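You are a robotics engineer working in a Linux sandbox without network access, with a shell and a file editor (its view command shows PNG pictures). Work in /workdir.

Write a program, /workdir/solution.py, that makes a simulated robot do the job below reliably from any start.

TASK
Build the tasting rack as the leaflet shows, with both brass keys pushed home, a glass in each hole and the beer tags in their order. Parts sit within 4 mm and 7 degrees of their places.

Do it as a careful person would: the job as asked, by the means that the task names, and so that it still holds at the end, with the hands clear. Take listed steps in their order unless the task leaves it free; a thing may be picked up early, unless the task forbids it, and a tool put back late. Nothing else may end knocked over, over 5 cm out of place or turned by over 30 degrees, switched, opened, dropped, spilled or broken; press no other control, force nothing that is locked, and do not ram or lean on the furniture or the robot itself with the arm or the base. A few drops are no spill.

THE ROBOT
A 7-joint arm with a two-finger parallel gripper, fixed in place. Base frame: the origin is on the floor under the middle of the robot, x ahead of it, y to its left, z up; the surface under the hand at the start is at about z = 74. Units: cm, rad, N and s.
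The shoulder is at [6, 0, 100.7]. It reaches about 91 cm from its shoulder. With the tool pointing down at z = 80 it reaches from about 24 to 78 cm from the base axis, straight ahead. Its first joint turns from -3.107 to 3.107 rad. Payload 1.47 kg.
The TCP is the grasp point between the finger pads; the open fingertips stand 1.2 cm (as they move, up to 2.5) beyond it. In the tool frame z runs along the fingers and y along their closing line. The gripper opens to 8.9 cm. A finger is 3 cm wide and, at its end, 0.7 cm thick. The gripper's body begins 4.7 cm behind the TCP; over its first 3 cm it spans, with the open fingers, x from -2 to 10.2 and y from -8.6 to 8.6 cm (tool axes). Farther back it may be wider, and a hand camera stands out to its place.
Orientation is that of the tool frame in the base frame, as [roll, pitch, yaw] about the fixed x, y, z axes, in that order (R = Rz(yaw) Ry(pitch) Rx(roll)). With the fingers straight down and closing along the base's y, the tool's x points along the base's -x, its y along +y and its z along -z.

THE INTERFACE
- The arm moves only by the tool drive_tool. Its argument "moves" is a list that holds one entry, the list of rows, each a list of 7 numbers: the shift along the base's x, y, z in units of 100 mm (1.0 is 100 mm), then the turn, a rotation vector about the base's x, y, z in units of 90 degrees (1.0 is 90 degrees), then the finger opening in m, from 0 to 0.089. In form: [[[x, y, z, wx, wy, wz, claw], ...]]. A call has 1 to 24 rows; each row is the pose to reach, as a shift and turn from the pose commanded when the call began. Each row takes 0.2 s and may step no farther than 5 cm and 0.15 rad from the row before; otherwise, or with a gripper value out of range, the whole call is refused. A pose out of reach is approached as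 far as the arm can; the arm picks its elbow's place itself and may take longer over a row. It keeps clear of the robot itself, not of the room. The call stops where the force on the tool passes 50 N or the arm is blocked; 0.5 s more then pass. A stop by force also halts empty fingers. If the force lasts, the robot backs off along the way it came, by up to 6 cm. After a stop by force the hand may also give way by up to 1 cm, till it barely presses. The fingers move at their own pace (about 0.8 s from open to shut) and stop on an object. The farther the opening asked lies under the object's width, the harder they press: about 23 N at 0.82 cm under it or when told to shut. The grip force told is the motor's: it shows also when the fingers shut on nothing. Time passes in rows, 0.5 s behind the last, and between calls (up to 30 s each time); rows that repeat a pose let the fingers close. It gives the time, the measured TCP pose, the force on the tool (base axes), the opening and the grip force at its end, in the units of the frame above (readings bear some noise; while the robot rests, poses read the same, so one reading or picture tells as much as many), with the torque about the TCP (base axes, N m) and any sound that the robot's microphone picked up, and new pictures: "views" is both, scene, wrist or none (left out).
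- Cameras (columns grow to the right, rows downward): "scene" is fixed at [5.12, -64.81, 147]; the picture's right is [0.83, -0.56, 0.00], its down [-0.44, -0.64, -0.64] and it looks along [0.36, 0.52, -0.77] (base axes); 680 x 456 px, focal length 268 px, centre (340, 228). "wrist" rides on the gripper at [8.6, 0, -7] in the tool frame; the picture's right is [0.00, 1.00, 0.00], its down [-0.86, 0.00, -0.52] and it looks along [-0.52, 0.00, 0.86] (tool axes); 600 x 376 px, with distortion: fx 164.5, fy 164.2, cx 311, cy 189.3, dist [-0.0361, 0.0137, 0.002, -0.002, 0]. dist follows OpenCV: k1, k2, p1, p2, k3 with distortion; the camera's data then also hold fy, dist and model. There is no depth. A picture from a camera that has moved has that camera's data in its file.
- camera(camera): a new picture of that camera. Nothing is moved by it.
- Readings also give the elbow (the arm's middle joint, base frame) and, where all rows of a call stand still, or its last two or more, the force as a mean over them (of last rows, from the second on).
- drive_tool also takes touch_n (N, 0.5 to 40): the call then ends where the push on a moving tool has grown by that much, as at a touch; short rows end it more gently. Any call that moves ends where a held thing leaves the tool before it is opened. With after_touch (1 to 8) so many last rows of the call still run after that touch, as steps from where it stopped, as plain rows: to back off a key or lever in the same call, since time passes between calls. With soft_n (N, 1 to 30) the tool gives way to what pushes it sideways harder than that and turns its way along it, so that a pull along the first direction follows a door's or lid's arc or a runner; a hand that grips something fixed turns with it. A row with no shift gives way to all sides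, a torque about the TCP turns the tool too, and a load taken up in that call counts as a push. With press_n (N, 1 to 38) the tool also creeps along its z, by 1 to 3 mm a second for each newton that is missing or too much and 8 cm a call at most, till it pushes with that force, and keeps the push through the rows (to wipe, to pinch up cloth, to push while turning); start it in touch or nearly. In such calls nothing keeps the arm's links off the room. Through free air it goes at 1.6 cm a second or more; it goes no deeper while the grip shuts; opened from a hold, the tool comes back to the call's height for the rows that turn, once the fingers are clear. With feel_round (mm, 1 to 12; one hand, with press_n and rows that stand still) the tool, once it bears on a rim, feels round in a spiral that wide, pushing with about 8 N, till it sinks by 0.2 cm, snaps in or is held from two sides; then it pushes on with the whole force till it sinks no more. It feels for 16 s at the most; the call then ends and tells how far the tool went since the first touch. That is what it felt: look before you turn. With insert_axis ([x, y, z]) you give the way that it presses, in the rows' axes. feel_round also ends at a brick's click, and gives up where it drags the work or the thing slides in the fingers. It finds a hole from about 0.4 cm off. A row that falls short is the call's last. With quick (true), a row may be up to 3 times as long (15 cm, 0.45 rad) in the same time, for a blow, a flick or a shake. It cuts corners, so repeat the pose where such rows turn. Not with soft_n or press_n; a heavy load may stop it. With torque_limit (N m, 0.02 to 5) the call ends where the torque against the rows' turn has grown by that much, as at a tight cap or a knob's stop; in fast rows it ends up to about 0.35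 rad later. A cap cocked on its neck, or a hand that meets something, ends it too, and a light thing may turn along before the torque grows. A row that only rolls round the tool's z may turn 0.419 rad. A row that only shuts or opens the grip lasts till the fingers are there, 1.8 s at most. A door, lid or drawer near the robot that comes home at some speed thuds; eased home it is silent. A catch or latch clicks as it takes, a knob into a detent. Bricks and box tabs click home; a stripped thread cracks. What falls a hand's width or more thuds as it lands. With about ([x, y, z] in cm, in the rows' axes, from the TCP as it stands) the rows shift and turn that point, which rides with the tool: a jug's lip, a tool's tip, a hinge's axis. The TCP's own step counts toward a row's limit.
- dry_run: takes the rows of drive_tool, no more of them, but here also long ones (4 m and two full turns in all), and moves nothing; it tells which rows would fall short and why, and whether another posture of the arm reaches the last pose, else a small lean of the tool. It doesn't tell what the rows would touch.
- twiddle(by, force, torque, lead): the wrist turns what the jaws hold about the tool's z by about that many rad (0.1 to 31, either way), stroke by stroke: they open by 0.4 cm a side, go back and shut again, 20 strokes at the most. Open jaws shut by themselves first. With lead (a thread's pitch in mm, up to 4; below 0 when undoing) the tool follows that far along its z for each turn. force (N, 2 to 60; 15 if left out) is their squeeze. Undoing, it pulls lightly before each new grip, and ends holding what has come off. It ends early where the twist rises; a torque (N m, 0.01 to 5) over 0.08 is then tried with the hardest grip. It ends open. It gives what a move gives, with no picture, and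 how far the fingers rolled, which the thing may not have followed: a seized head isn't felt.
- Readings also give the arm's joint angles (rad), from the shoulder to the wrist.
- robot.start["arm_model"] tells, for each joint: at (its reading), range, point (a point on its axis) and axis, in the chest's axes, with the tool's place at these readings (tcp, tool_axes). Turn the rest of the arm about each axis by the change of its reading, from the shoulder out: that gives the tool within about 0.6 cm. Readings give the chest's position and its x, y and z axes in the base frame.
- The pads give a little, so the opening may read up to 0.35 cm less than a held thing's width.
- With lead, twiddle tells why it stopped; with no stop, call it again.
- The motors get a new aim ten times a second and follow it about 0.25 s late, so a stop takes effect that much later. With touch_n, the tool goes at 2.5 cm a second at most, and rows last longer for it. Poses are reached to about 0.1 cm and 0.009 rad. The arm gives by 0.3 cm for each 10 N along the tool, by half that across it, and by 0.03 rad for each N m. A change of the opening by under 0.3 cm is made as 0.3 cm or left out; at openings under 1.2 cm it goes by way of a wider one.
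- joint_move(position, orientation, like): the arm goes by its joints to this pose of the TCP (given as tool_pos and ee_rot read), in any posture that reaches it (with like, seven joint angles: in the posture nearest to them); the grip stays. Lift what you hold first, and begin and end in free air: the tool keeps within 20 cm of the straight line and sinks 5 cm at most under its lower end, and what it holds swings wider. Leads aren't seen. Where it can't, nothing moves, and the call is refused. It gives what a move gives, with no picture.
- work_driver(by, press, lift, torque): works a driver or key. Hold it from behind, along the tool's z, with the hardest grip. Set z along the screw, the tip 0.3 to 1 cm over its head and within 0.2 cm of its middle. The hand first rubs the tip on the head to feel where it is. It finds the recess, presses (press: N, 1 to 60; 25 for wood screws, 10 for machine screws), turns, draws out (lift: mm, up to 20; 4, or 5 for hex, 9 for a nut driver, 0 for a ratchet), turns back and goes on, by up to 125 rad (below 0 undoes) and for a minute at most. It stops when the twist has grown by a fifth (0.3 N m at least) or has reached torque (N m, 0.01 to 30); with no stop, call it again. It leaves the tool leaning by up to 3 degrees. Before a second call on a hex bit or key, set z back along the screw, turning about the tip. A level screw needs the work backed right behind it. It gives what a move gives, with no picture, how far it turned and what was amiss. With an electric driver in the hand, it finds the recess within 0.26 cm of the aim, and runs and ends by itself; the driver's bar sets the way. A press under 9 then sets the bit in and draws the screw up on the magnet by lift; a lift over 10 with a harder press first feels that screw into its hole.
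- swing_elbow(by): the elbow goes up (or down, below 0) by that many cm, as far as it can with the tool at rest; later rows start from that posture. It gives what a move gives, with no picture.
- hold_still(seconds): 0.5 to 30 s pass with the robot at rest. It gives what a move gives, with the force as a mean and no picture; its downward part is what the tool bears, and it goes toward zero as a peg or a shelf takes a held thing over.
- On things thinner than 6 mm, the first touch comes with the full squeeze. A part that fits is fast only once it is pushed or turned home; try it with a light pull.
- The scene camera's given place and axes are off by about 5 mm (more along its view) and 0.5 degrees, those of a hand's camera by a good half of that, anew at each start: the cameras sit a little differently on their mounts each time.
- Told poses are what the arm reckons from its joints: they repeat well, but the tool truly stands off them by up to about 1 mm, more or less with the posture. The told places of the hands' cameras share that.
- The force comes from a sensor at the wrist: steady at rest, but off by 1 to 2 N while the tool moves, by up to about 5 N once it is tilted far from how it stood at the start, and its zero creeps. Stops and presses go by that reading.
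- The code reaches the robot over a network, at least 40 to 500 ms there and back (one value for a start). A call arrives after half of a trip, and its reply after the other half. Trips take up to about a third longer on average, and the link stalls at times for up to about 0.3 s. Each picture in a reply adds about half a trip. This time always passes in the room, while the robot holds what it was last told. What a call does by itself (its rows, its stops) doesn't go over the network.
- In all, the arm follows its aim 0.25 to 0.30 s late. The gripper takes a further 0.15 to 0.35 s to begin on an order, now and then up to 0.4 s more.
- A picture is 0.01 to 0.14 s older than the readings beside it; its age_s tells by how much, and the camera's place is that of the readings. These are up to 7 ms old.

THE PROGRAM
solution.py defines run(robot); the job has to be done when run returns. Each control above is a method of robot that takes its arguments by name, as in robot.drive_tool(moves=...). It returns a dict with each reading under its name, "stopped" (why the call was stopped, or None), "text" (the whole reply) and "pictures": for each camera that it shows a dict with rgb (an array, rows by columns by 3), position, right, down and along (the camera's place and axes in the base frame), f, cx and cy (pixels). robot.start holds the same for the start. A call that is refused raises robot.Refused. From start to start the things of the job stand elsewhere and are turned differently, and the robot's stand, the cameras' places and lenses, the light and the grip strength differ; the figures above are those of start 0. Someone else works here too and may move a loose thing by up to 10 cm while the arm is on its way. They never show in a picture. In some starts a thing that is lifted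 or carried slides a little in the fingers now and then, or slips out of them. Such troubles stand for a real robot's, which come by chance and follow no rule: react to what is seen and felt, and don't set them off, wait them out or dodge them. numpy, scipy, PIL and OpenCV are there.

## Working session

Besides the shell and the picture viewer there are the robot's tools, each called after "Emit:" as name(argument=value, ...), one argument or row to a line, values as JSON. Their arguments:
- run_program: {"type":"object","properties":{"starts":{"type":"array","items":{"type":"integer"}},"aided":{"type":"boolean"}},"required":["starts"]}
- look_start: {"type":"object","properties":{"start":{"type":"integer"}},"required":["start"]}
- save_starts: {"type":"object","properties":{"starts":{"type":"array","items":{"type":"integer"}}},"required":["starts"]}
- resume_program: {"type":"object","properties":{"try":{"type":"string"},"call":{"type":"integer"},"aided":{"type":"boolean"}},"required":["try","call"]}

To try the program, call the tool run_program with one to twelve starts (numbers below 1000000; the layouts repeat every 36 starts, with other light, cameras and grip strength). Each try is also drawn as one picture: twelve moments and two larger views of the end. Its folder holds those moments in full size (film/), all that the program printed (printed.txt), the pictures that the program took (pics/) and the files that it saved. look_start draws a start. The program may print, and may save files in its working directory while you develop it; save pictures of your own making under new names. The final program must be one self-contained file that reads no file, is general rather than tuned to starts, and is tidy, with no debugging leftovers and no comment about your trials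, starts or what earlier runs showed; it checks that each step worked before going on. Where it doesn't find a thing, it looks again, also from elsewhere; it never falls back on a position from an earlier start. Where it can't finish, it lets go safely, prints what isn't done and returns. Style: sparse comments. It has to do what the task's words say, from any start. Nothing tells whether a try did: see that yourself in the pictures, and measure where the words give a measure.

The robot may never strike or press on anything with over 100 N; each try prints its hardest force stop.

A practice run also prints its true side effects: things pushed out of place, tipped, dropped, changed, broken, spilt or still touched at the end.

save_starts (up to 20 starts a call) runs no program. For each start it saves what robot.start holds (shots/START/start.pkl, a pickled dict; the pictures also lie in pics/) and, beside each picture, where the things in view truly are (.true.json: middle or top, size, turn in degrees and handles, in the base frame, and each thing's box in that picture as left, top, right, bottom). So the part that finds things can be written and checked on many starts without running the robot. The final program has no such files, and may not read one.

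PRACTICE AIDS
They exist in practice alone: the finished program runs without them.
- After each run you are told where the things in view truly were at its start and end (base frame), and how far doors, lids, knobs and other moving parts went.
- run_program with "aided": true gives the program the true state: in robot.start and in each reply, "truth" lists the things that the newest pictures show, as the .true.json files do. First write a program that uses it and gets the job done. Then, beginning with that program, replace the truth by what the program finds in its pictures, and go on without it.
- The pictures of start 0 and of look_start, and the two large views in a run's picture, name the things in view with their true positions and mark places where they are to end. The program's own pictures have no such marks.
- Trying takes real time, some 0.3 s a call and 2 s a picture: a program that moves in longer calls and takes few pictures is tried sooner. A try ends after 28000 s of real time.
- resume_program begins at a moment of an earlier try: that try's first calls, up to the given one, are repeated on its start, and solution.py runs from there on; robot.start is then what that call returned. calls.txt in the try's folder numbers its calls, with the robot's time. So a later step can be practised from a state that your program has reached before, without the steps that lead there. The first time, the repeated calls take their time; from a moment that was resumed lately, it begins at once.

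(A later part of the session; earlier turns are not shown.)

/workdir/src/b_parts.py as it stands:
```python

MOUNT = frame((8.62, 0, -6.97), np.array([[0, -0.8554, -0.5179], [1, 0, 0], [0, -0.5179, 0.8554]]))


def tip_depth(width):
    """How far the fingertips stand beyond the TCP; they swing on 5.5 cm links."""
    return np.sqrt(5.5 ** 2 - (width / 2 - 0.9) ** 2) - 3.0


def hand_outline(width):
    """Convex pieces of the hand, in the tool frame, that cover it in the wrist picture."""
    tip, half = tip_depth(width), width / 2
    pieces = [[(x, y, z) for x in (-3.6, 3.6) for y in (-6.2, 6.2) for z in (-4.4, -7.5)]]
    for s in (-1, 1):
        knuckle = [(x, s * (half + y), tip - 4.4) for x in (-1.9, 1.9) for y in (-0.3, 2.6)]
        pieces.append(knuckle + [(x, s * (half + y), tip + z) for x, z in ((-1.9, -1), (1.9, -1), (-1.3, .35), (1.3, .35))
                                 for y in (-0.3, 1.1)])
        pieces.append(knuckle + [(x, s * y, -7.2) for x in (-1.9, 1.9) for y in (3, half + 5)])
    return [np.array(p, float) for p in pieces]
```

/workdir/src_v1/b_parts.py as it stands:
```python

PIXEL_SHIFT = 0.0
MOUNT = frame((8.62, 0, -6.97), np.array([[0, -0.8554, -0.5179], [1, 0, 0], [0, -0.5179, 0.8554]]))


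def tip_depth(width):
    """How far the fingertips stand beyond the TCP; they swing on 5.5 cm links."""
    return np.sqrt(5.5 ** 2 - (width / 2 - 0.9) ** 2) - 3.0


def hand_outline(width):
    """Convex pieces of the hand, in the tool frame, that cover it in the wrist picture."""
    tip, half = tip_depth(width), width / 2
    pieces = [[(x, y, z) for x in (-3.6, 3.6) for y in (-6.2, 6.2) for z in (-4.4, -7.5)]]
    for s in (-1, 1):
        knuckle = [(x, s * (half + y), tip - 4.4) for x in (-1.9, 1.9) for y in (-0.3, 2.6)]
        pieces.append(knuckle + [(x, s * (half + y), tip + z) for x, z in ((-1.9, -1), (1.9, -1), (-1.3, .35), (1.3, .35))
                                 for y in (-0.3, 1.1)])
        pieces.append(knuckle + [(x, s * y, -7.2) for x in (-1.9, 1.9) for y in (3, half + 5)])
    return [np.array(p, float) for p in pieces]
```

Emit:
run_program(
  starts=[3,7,10,16,24,33],
  aided=true,
)

```text
start 3: the program ran to its end; ended at 1034 s after 457 calls; force stops 0; side effects: none; picture: runs/016_start3/film.png
truly, at the start (base frame, cm): flight paddle middle [47.9, 0.3, 75.1], turned -86.0 degrees; rack leg middle [50.8, 43.4, 78.9], turned -88.0 degrees; brass key middle [37.3, -31.6, 74.9], turned -101.0 degrees; rack leg middle [60.8, 43.8, 78.9], turned -88.0 degrees; brass key middle [54.6, -32.0, 74.9], turned -161.0 degrees; glass deck middle [33.8, 3.7, 74.6], turned -90.0 degrees; flight glass middle [25.0, -11.3, 78.8], turned -80.0 degrees; pilsner tag middle [60.3, 36.8, 76.6], turned -88.0 degrees; flight glass middle [25.1, -19.2, 78.8], turned 113.0 degrees; wheat tag middle [47.7, 36.2, 76.6], turned -88.0 degrees; flight glass middle [45.3, -32.6, 78.8], turned -160.0 degrees; pale ale tag middle [64.5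, 37.0, 76.6], turned -88.0 degrees; flight glass middle [61.3, -21.0, 78.8], turned 173.0 degrees; amber tag middle [51.9, 36.4, 76.6], turned -88.0 degrees; flight glass middle [44.8, -46.0, 78.8], turned -36.0 degrees; stout tag middle [56.1, 36.6, 76.6], turned -88.0 degrees
truly, at the end (base frame, cm): flight paddle middle [47.9, 0.3, 75.0], turned -86.0 degrees; rack leg middle [50.9, -13.6, 79.4], turned -86.0 degrees; brass key middle [51.0, -13.9, 82.0], turned -86.0 degrees; rack leg middle [48.5, 21.1, 79.4], turned -86.0 degrees; brass key middle [48.5, 21.4, 82.0], turned 94.0 degrees; glass deck middle [49.7, 3.7, 80.5], turned 94.0 degrees; flight glass middle [50.6, -8.6, 80.9], turned -122.0 degrees; pilsner tag middle [42.5, 15.3, 77.6], turned -86.0 degrees; flight glass middle [50.2, -2.5, 80.9], turned 87.0 degrees; wheat tag middle [42.9, 9.5, 77.0], turned -86.0 degrees; flight glass middle [49.7, 3.6, 80.9], turned 176.0 degrees; pale ale tag middle [43.3, 3.3, 77.0], turned -86.0 degrees; flight glass middle [49.3, 9.9, 80.9], turned -93.0 degrees; amber tag middle [43.8, -2.9, 77.0], turned 94.0 degrees; flight glass middle [49.0, 16.1, 80.9], turned 74.0 degrees; stout tag middle [44.2, -9.1, 77.0], turned -86.0 degrees
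Trouble: the key was dropped
Trouble: the pilsner tag was dropped
Trouble: the amber tag was dropped
Trouble: the glass was dropped
Trouble: the glass is no longer where it was
Trouble: the glass did not stay as it was put

start 7: the program ran to its end; ended at 1000 s after 507 calls; force stops 0; side effects: none; picture: runs/016_start7/film.png
truly, at the start (base frame, cm): flight paddle middle [53.3, -16.4, 75.1], turned -90.0 degrees; rack leg middle [40.0, 26.3, 78.9], turned -87.0 degrees; brass key middle [28.1, -61.8, 74.9], turned -11.0 degrees; rack leg middle [50.0, 26.7, 78.9], turned -87.0 degrees; brass key middle [43.3, -16.4, 74.9], turned 30.0 degrees; glass deck middle [27.3, -11.1, 74.6], turned 79.0 degrees; flight glass middle [39.7, -48.6, 78.8], turned 106.0 degrees; pilsner tag middle [49.5, 19.7, 76.6], turned -87.0 degrees; flight glass middle [27.3, -38.6, 78.8], turned -165.0 degrees; wheat tag middle [36.9, 19.1, 76.6], turned -87.0 degrees; flight glass middle [42.9, -59.7, 78.8], turned 117.0 degrees; pale ale tag middle [53.7, 19.9, 76.6], turned -87.0 degrees; flight glass middle [51.2, -48.9, 78.8], turned -92.0 degrees; amber tag middle [41.1, 19.3, 76.6], turned -87.0 degrees; flight glass middle [74.8, -41.8, 78.8], turned 164.0 degrees; stout tag middle [45.3, 19.5, 76.6], turned -87.0 degrees
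truly, at the end (base frame, cm): flight paddle middle [53.3, -16.4, 75.0], turned -90.0 degrees; rack leg middle [55.3, -30.5, 79.4], turned -90.0 degrees; brass key middle [55.4, 4.6, 82.0], turned 90.0 degrees; rack leg middle [55.4, 4.3, 79.4], turned -90.0 degrees; brass key middle [55.4, -30.8, 82.0], turned -90.0 degrees; glass deck middle [55.4, -13.2, 80.5], turned 90.0 degrees; flight glass middle [55.3, -19.4, 80.9], turned 90.0 degrees; pilsner tag middle [49.0, -0.7, 77.0], turned -90.0 degrees; flight glass middle [55.4, -25.5, 80.9], turned 165.0 degrees; wheat tag middle [49.0, -6.9, 77.0], turned -90.0 degrees; flight glass middle [55.4, -7.0, 80.9], turned 102.0 degrees; pale ale tag middle [49.0, -13.1, 77.0], turned -90.0 degrees; flight glass middle [55.4, -13.2, 80.9], turned -122.0 degrees; amber tag middle [49.0, -19.3, 77.0], turned -90.0 degrees; flight glass middle [55.5, -0.7, 80.9], turned 119.0 degrees; stout tag middle [48.9, -25.5, 77.0], turned -90.0 degrees
Trouble: the deck was dropped
Trouble: the key was dropped
Trouble: the key was dropped
Trouble: the amber tag was dropped
Trouble: the stout tag was dropped
Trouble: the glass has been moved

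start 10: the program ran to its end; ended at 1337 s after 577 calls; force stops 0; side effects: none; picture: runs/016_start10/film.png
truly, at the start (base frame, cm): flight paddle middle [47.5, 30.6, 75.1], turned -42.0 degrees; rack leg middle [15.0, 61.4, 78.9], turned -61.0 degrees; brass key middle [69.2, 10.2, 74.9], turned -82.0 degrees; rack leg middle [23.7, 66.2, 78.9], turned -61.0 degrees; brass key middle [33.9, 15.8, 74.9], turned 4.0 degrees; glass deck middle [35.7, 25.1, 74.6], turned -44.0 degrees; flight glass middle [54.1, 3.0, 78.8], turned -156.0 degrees; pilsner tag middle [26.4, 59.6, 76.6], turned -61.0 degrees; flight glass middle [59.5, -9.5, 78.8], turned -62.0 degrees; wheat tag middle [15.3, 53.6, 76.6], turned -61.0 degrees; flight glass middle [76.8, 16.1, 78.8], turned 38.0 degrees; pale ale tag middle [30.1, 61.6, 76.6], turned -61.0 degrees; flight glass middle [85.9, 22.5, 78.8], turned 68.0 degrees; amber tag middle [19.0, 55.6, 76.6], turned -61.0 degrees; flight glass middle [75.6, 2.3, 78.8], turned -95.0 degrees; stout tag middle [22.7, 57.6, 76.6], turned -61.0 degrees
truly, at the end (base frame, cm): flight paddle middle [47.5, 30.6, 75.1], turned -42.0 degrees; rack leg middle [33.4, 45.8, 79.4], turned 139.0 degrees; brass key middle [33.2, 46.0, 82.0], turned 138.0 degrees; rack leg middle [59.4, 22.7, 79.4], turned 138.0 degrees; brass key middle [59.6, 22.5, 82.0], turned -42.0 degrees; glass deck middle [46.5, 34.3, 80.5], turned 138.0 degrees; flight glass middle [54.1, 3.0, 78.8], turned -156.0 degrees; pilsner tag middle [32.9, 37.8, 77.0], turned -42.0 degrees; flight glass middle [59.5, -9.5, 78.8], turned -62.0 degrees; wheat tag middle [37.5, 33.6, 77.0], turned -42.0 degrees; flight glass middle [59.6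, 7.3, 76.3], turned 22.0 degrees; pale ale tag middle [42.1, 29.5, 77.0], turned -42.0 degrees; flight glass middle [37.3, 42.6, 80.9], turned 51.0 degrees; amber tag middle [46.8, 25.4, 77.0], turned -42.0 degrees; flight glass middle [41.8, 38.5, 80.9], turned -107.0 degrees; stout tag middle [51.4, 21.2, 77.0], turned -42.0 degrees
Trouble: the leg was dropped
Trouble: the leg was dropped
Trouble: the deck was dropped
Trouble: the key was dropped
Trouble: the wheat tag was dropped
Trouble: the amber tag was dropped
Trouble: the glass was dropped
Trouble: the glass has been moved
Trouble: the glass was dropped
Trouble: there is no free way for the hand
Trouble: there is no free way for the hand
Trouble: there is no free way for the hand
Trouble: there is no free way for the hand
Trouble: there is no free way for the hand
Trouble: there is no free way for the hand
Trouble: there is no free way for the hand
Trouble: there is no free way for the hand
Trouble: there is no free way for the hand
Trouble: there is no free way for the hand
Trouble: there is no free way for the hand
Trouble: there is no free way for the hand
Trouble: there is no free way for the hand
Trouble: there is no free way for the hand
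Trouble: there is no free way for the hand
Trouble: there is no free way for the hand
Not done: glass, glass, glass

start 16: the program ran to its end; ended at 398 s after 161 calls; force stops 0; side effects: none; picture: runs/016_start16/film.png
truly, at the start (base frame, cm): flight paddle middle [47.5, 3.7, 75.1], turned -90.0 degrees; rack leg middle [42.1, 48.1, 78.9], turned -119.0 degrees; brass key middle [56.2, 1.3, 74.9], turned 113.0 degrees; rack leg middle [50.8, 43.2, 78.9], turned -119.0 degrees; brass key middle [29.6, -17.5, 74.9], turned -73.0 degrees; glass deck middle [29.5, 8.4, 74.6], turned 78.0 degrees; flight glass middle [57.8, -39.1, 78.8], turned -11.0 degrees; pilsner tag middle [46.7, 37.5, 76.6], turned -119.0 degrees; flight glass middle [47.5, -26.1, 78.8], turned 14.0 degrees; wheat tag middle [35.7, 43.7, 76.6], turned -119.0 degrees; flight glass middle [30.7, -29.2, 78.8], turned -48.0 degrees; pale ale tag middle [50.4, 35.5, 76.6], turned -119.0 degrees; flight glass middle [47.8, -35.1, 78.8], turned 98.0 degrees; amber tag middle [39.4, 41.6, 76.6], turned -119.0 degrees; flight glass middle [64.1, -28.9, 78.8], turned -65.0 degrees; stout tag middle [43.1, 39.6, 76.6], turned -119.0 degrees
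truly, at the end (base frame, cm): flight paddle middle [47.5, 3.7, 75.1], turned -90.0 degrees; rack leg middle [56.4, 8.4, 74.6], turned -136.0 degrees; brass key middle [56.2, 1.3, 74.9], turned 113.0 degrees; rack leg middle [49.6, 24.4, 79.4], turned -90.0 degrees; brass key middle [29.6, -17.5, 74.9], turned -73.0 degrees; glass deck middle [29.5, 8.4, 74.6], turned 78.0 degrees; flight glass middle [57.8, -39.1, 78.8], turned -11.0 degrees; pilsner tag middle [46.7, 37.5, 76.6], turned -119.0 degrees; flight glass middle [47.5, -26.1, 78.8], turned 14.0 degrees; wheat tag middle [35.7, 43.7, 76.6], turned -119.0 degrees; flight glass middle [30.7, -29.2, 78.8], turned -48.0 degrees; pale ale tag middle [50.4, 35.5, 76.6], turned -119.0 degrees; flight glass middle [47.8, -35.1, 78.8], turned 98.0 degrees; amber tag middle [39.4, 41.6, 76.6], turned -119.0 degrees; flight glass middle [64.1, -28.9, 78.8], turned -65.0 degrees; stout tag middle [43.1, 39.6, 76.6], turned -119.0 degrees
Trouble: the leg was dropped
Trouble: the leg cannot be reached
Trouble: the leg cannot be reached
Trouble: the leg cannot be reached
Trouble: the leg cannot be reached
Trouble: the leg cannot be reached
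Trouble: the leg cannot be reached
Trouble: the leg cannot be reached
Trouble: the leg cannot be reached
Not done: leg, deck, key, key, pilsner tag, wheat tag, pale ale tag, amber tag, stout tag, glass, glass, glass, glass, glass

start 24: the program ran to its end; ended at 1429 s after 618 calls; force stops 0; side effects: none; picture: runs/016_start24/film.png
truly, at the start (base frame, cm): flight paddle middle [51.7, 4.3, 75.1], turned -89.0 degrees; rack leg middle [39.6, 42.7, 78.9], turned -56.0 degrees; brass key middle [23.0, -9.5, 74.9], turned 70.0 degrees; rack leg middle [47.9, 48.3, 78.9], turned -56.0 degrees; brass key middle [22.1, -25.6, 74.9], turned -63.0 degrees; glass deck middle [35.7, 4.7, 74.6], turned -100.0 degrees; flight glass middle [29.1, -35.6, 78.8], turned -72.0 degrees; pilsner tag middle [51.1, 42.1, 76.6], turned -56.0 degrees; flight glass middle [40.5, -31.0, 78.8], turned -21.0 degrees; wheat tag middle [40.7, 35.0, 76.6], turned -56.0 degrees; flight glass middle [32.7, -20.7, 78.8], turned -123.0 degrees; pale ale tag middle [54.6, 44.4, 76.6], turned -56.0 degrees; flight glass middle [60.1, -43.1, 78.8], turned -28.0 degrees; amber tag middle [44.2, 37.4, 76.6], turned -56.0 degrees; flight glass middle [58.1, -30.4, 78.8], turned -159.0 degrees; stout tag middle [47.6, 39.7, 76.6], turned -56.0 degrees
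truly, at the end (base frame, cm): flight paddle middle [51.7, 4.3, 75.0], turned -89.0 degrees; rack leg middle [54.0, -9.7, 79.4], turned -89.0 degrees; brass key middle [54.1, -10.0, 82.0], turned -89.0 degrees; rack leg middle [53.4, 25.1, 79.4], turned -89.0 degrees; brass key middle [53.5, 25.3, 82.0], turned 91.0 degrees; glass deck middle [53.8, 7.6, 80.5], turned 91.0 degrees; flight glass middle [53.8, 1.3, 80.9], turned 169.0 degrees; pilsner tag middle [47.1, 20.0, 77.0], turned -89.0 degrees; flight glass middle [53.8, 7.7, 80.9], turned -72.0 degrees; wheat tag middle [47.2, 13.8, 77.0], turned -89.0 degrees; flight glass middle [54.0, -4.7, 80.9], turned -152.0 degrees; pale ale tag middle [47.3, 7.5, 77.0], turned -89.0 degrees; flight glass middle [53.6, 20.0, 80.9], turned 77.0 degrees; amber tag middle [47.4, 1.4, 77.0], turned -89.0 degrees; flight glass middle [53.7, 13.9, 80.9], turned -53.0 degrees; stout tag middle [47.5, -4.8, 77.0], turned -89.0 degrees
Trouble: the pilsner tag was dropped
Trouble: the wheat tag was dropped
Trouble: the pale ale tag was dropped
Trouble: the pale ale tag was not gripped properly
Trouble: the glass was dropped
Trouble: the glass is no longer where it was
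Trouble: the glass did not stay as it was put
Trouble: the glass did not stay as it was put
Trouble: the glass was dropped
Trouble: the glass is no longer where it was
Trouble: the glass did not stay as it was put
Trouble: the glass did not stay as it was put

start 33: the program ran to its end; ended at 1513 s after 650 calls; force stops 0; side effects: none; picture: runs/016_start33/film.png
truly, at the start (base frame, cm): flight paddle middle [55.9, -16.1, 75.1], turned -93.0 degrees; rack leg middle [38.6, 22.0, 78.9], turned -91.0 degrees; brass key middle [30.5, -16.1, 74.9], turned 178.0 degrees; rack leg middle [48.6, 21.9, 78.9], turned -91.0 degrees; brass key middle [66.0, -46.3, 74.9], turned -124.0 degrees; glass deck middle [40.4, -22.9, 74.6], turned -97.0 degrees; flight glass middle [39.9, -68.4, 78.8], turned -176.0 degrees; pilsner tag middle [47.7, 14.9, 76.6], turned -91.0 degrees; flight glass middle [32.2, -54.7, 78.8], turned 100.0 degrees; wheat tag middle [35.1, 15.1, 76.6], turned -91.0 degrees; flight glass middle [52.2, -47.6, 78.8], turned 2.0 degrees; pale ale tag middle [51.9, 14.8, 76.6], turned -91.0 degrees; flight glass middle [43.0, -56.7, 78.8], turned -141.0 degrees; amber tag middle [39.3, 15.0, 76.6], turned -91.0 degrees; flight glass middle [72.6, -38.3, 78.8], turned 15.0 degrees; stout tag middle [43.5, 15.0, 76.6], turned -91.0 degrees
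truly, at the end (base frame, cm): flight paddle middle [55.9, -16.1, 75.0], turned -93.0 degrees; rack leg middle [57.1, -30.3, 79.4], turned 87.0 degrees; brass key middle [59.0, 4.7, 82.0], turned 87.0 degrees; rack leg middle [59.0, 4.4, 79.4], turned -93.0 degrees; brass key middle [57.2, -30.5, 82.0], turned -93.0 degrees; glass deck middle [58.1, -12.9, 80.5], turned -93.0 degrees; flight glass middle [58.5, -6.7, 80.9], turned 166.0 degrees; pilsner tag middle [52.4, -0.2, 77.0], turned -93.0 degrees; flight glass middle [57.4, -25.3, 80.9], turned 28.0 degrees; wheat tag middle [52.1, -6.4, 77.0], turned -93.0 degrees; flight glass middle [57.8, -19.1, 80.9], turned -31.0 degrees; pale ale tag middle [51.7, -12.5, 77.0], turned 87.0 degrees; flight glass middle [58.2, -12.9, 80.9], turned -158.0 degrees; amber tag middle [51.4, -18.8, 77.0], turned 87.0 degrees; flight glass middle [58.8, -0.5, 80.9], turned 102.0 degrees; stout tag middle [51.0, -25.0, 77.0], turned -93.0 degrees
Trouble: the leg was dropped
Trouble: the leg was dropped
Trouble: the deck was dropped
Trouble: the key was dropped
Trouble: the key was dropped
Trouble: the pale ale tag was dropped
Trouble: the amber tag was dropped
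Trouble: the glass was dropped
Trouble: the glass is no longer where it was
Trouble: the glass did not stay as it was put
```

```bash
cd /workdir; ls; wc -l src/*; cat build.sh; ls runs | tail -20
```

```text
build.sh
dev.py
devlog.py
known.pkl
known2.pkl
mot.py
pics
q1.py
q10.py
q11.py
q12.py
q13.py
q14.py
q15.py
q16.py
q17.py
q18.py
q19.py
q2.py
q3.py
q4.py
q5.py
q6.py
q7.py
q8.py
q9.py
runs
shots
show.py
solution.py
src
src_v1
start0
survey.pkl
t1.py
t10.py
t11.py
t12.py
t2.py
t3.py
t4.py
t5.py
t6.py
t7.py
t8.py
t9.py
tab.py
tints.pkl
util.py
v
verdict.py
x_drop.py
x_exp.py
x_slip.py
   65 src/a_base.py
   19 src/b_parts.py
   56 src/c2_shapes.py
  216 src/c_fit.py
   62 src/d_kin.py
  100 src/e_arm.py
  107 src/f2_hull.py
  268 src/f_find.py
   96 src/g_plan.py
  172 src/h_table.py
   70 src/i_grips.py
  279 src/j_hand.py
  326 src/k_build.py
 1836 total
#!/bin/bash
cd /workdir
SRC="src/a_base.py src/b_parts.py src/c_fit.py src/c2_shapes.py src/d_kin.py src/e_arm.py src/f_find.py src/f2_hull.py src/g_plan.py src/h_table.py src/i_grips.py src/j_hand.py src/k_build.py"
if [ "$1" = final ]; then cat $SRC | grep -v -E '^\s*log\(' > solution.py
else cat $SRC devlog.py $1 > solution.py; fi
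python3 -c "import solution" && wc -l solution.py
012_start60
013_start0
013_start18
013_start2
013_start9
014_start39
014_start42
014_start46
014_start51
014_start59
015_start10
015_start21
015_start3
015_start7
016_start10
016_start16
016_start24
016_start3
016_start33
016_start7
```

```bash
cd /workdir; cat src/a_base.py src/b_parts.py src/d_kin.py src/e_arm.py
```

```text
"""Builds the tasting rack: legs, deck, brass keys, beer tags, glasses. Units: cm, rad, N."""
import collections
import functools
import itertools

import cv2
import numpy as np
from scipy import ndimage
from scipy.optimize import linear_sum_assignment
from scipy.spatial import cKDTree
from scipy.spatial.transform import Rotation

X, Y, Z = np.eye(3)


def turn(vec):
    return cv2.Rodrigues(np.asarray(vec, float))[0]


def turn_of(R):
    return Rotation.from_matrix(R[:3, :3]).as_rotvec()


def frame(pos=(0, 0, 0), R=None):
    T = np.eye(4)
    T[:3, 3] = pos
    if R is not None:
        T[:3, :3] = R
    return T


def flat(x, y, z, yaw):
    return frame((x, y, z), turn(Z * yaw))


def nudge(v):
    return frame(v[:3], turn(v[3:6]))


def inv(T):
    return frame(-T[:3, :3].T @ T[:3, 3], T[:3, :3].T)


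def apply(T, P):
    return np.asarray(P, float) @ T[:3, :3].T + T[:3, 3]


def shifted(T, d):
    return frame(T[:3, 3] + d, T[:3, :3])


def yaw_of(T):
    return np.arctan2(T[1, 0], T[0, 0])


def wrap(a, period=2 * np.pi):
    return (a + period / 2) % period - period / 2


def norm(v):
    return np.sqrt(np.square(v).sum(-1))


def unit(v):
    return v / (norm(v)[..., None] + 1e-12)

MOUNT = frame((8.62, 0, -6.97), np.array([[0, -0.8554, -0.5179], [1, 0, 0], [0, -0.5179, 0.8554]]))


def tip_depth(width):
    """How far the fingertips stand beyond the TCP; they swing on 5.5 cm links."""
    return np.sqrt(5.5 ** 2 - (width / 2 - 0.9) ** 2) - 3.0


def hand_outline(width):
    """Convex pieces of the hand, in the tool frame, that cover it in the wrist picture."""
    tip, half = tip_depth(width), width / 2
    pieces = [[(x, y, z) for x in (-3.6, 3.6) for y in (-6.2, 6.2) for z in (-4.4, -7.5)]]
    for s in (-1, 1):
        knuckle = [(x, s * (half + y), tip - 4.4) for x in (-1.9, 1.9) for y in (-0.3, 2.6)]
        pieces.append(knuckle + [(x, s * (half + y), tip + z) for x, z in ((-1.9, -1), (1.9, -1), (-1.3, .35), (1.3, .35))
                                 for y in (-0.3, 1.1)])
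        pieces.append(knuckle + [(x, s * y, -7.2) for x in (-1.9, 1.9) for y in (3, half + 5)])
    return [np.array(p, float) for p in pieces]


UPPER_ARM, FOREARM = 29.8, 35.1


class Kinematics:
    """The arm's joints, for telling what is in reach with the elbow up."""

    def __init__(self, start):
        model = start["arm_model"]
        chest = frame(start["chest position"], np.array(start["chest axes"]).T)
        self.at, self.range = np.array(model["at"]), np.array(model["range"])
        self.points = apply(chest, model["point"])
        self.axes = unit(np.array(model["axis"]) @ chest[:3, :3].T)
        self.tool = chest @ frame(model["tcp"], Rotation.from_matrix(np.array(model["tool_axes"]).T).as_matrix())
        self.shoulder = self.points[1]

    def forward(self, q):
        T, points, axes = np.eye(4), np.zeros((7, 3)), np.zeros((7, 3))
        for k in range(7):
            points[k], axes[k] = apply(T, self.points[k]), T[:3, :3] @ self.axes[k]
            R = turn(self.axes[k] * (q[k] - self.at[k]))
            T = T @ frame(self.points[k] - R @ self.points[k], R)
        return T @ self.tool, points, axes

    def bearing(self, p):
        return np.arctan2(p[1] - self.shoulder[1], p[0] - self.shoulder[0])

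    def distance(self, p):
        return norm(np.asarray(p)[:2] - self.shoulder[:2])

    def wrist(self, T):
        """Where a tool pose puts the wrist, from the shoulder."""
        flange = T[:3, 3] - 24.7 * T[:3, 2] - self.shoulder
        return flange - 7.6 * unit(flange - (flange @ T[:3, 2]) * T[:3, 2])

    def stretch(self, T):
        return norm(self.wrist(T))

    def bend(self, T):
        """How far the hand is bent down or aside from the forearm's line; below zero the wrist tends to flip over."""
        wrist = self.wrist(T)
        far, out = norm(wrist), unit(wrist * (1, 1, 0))
        slope = np.arcsin(wrist[2] / far) - np.arccos(min(1, (FOREARM ** 2 + far ** 2 - UPPER_ARM ** 2) / (2 * FOREARM * far))) - 0.22
        return T[:3, 2] @ (np.sin(slope) * out - np.cos(slope) * Z) + 0.4 * abs(T[1, 2] * out[0] - T[0, 2] * out[1])

    def solve(self, goal):
        """Joint angles that reach the pose with room to spare, or None."""
        heading = self.bearing(goal[:3, 3] - 20 * goal[:3, 2])
        q = np.array([heading, 0.5, 0, 1.8, 0, 0.8, wrap(heading - yaw_of(goal))])
        use = [0, 1, 3, 4, 5, 6]
        for _ in range(30):
            T, points, axes = self.forward(q)
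            miss = np.r_[(goal - T)[:3, 3] / 30, turn_of(goal @ inv(T))]
            if norm(miss) < 1e-3:
                q[6] = wrap(q[6])
                roomy = (q > self.range[:, 0] + 0.08).all() and (q < self.range[:, 1] - 0.08).all()
                return q if roomy and q[5] > 0.1 and q[3] > 0.6 else None
            J = np.r_[np.cross(axes, T[:3, 3] - points).T / 30, axes.T][:, use]
            dq = J.T @ np.linalg.solve(J @ J.T + 2e-3 * np.eye(6), miss)
            q[use] += dq / max(1, np.abs(dq).max() / 0.4)
        return None

DOWN = np.diag([1.0, -1, -1])
MAX_WIDTH = 8.9


class Trouble(Exception):
    """A step did not work out."""


class Hopeless(Exception):
    """The job cannot be finished."""


def downward(pos, heading, lean=0.0):
    """Tool pose with the camera on the heading's side and the fingers leaning that way."""
    return frame(pos, turn(Z * heading) @ turn(-Y * lean) @ DOWN)


def between(A, B, s):
    return frame(A[:3, 3] + s * (B - A)[:3, 3], turn(s * turn_of(B @ inv(A))) @ A[:3, :3])


def gap(A, B):
    return norm((A - B)[:3, 3]), norm(turn_of(A @ inv(B)))


class Arm:
    """Moves by absolute poses. aim is the commanded pose, tool the measured one."""

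    def __init__(self, robot):
        self.robot, self.joints, self.offset = robot, Kinematics(robot.start), np.eye(4)
        self.note(robot.start)
        self.aim, self.aim_known, self.opening = self.tool, False, min(self.width, MAX_WIDTH)

    def note(self, reply):
        self.reply, self.stopped, self.width = reply, reply["stopped"], reply["gripper_width"]
        self.reading = frame(reply["tool_pos"], Rotation.from_euler("xyz", reply["ee_rot"]).as_matrix())
        self.tool = frame((self.reading + self.offset)[:3, 3], (self.offset @ self.reading)[:3, :3])
        self.force, self.angles = np.array(reply["wrist_force"]), np.array(reply["joint angles"])

    def drive(self, poses, opening=None, **options):
        """Runs through the poses; tells whether it got to the last one."""
        if opening is not None:
            self.opening = float(np.clip(opening, 0, MAX_WIDTH))
        for first in range(0, len(poses), 24):
            part, start = poses[first:first + 24], self.aim
            rows = [[*(T - start)[:3, 3] / 10, *turn_of(T @ inv(start)) / (np.pi / 2), self.opening / 100] for T in part]
            self.note(self.robot.drive_tool(moves=[np.array(rows).tolist()], **options))
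            self.aim = part[-1]
            if self.stopped:
                line = [between(a, b, s) for a, b in zip([start] + part, part) for s in np.linspace(0, 1, 21)]
                self.aim = min(line, key=lambda T: np.dot(gap(T, self.tool), (1, 10)))
            off = gap(self.aim, self.tool)
            if off[0] > 0.6 or off[1] > 0.05:
                self.aim, self.aim_known = self.tool, False
                return False
            if self.stopped:
                return False
        return True

    def move(self, goal, step=4.0, opening=None, wait=0, **options):
        far, angle = gap(self.aim, goal)
        count = int(max(1, np.ceil(far / step), np.ceil(angle / 0.14)))
        poses = [between(self.aim, goal, k / count) for k in range(1, count + 1)]
        return self.drive(poses + [goal] * wait, opening, **options)

    def shift(self, d, step=4.0, **options):
        return self.move(shifted(self.aim, d), step, **options)

    def grip(self, opening):
        self.drive([self.aim], opening)

    def settle(self, goal):
        """Goes to a pose by the joints, which puts the elbow up and fixes the commanded pose."""
        angles = self.joints.solve(goal)
        if angles is None:
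            return False
        try:
            self.note(self.robot.joint_move(position=goal[:3, 3].tolist(), like=angles.tolist(),
                                            orientation=Rotation.from_matrix(goal[:3, :3]).as_euler("xyz").tolist()))
        except self.robot.Refused:
            return False
        self.aim_known = not self.stopped
        self.aim = goal if self.aim_known else self.tool
        return self.aim_known

    def raise_elbow(self):
        try:
            self.note(self.robot.swing_elbow(by=30))
        except self.robot.Refused:
            pass
        log("elbow", self.angles, self.stopped, gap(self.aim, self.tool))

    def picture(self):
        """A wrist picture; its pose is finer than the tool's reading, and so corrects it."""
        view = View(self.robot.camera(camera="wrist")["pictures"]["wrist"], self.width)
        self.tool = view.told @ inv(MOUNT)
        self.offset = frame((self.tool - self.reading)[:3, 3], (self.tool @ inv(self.reading))[:3, :3])
        self.aim, self.aim_known = between(self.aim, self.tool, 0.6 if self.aim_known else 1), True
        return view
```

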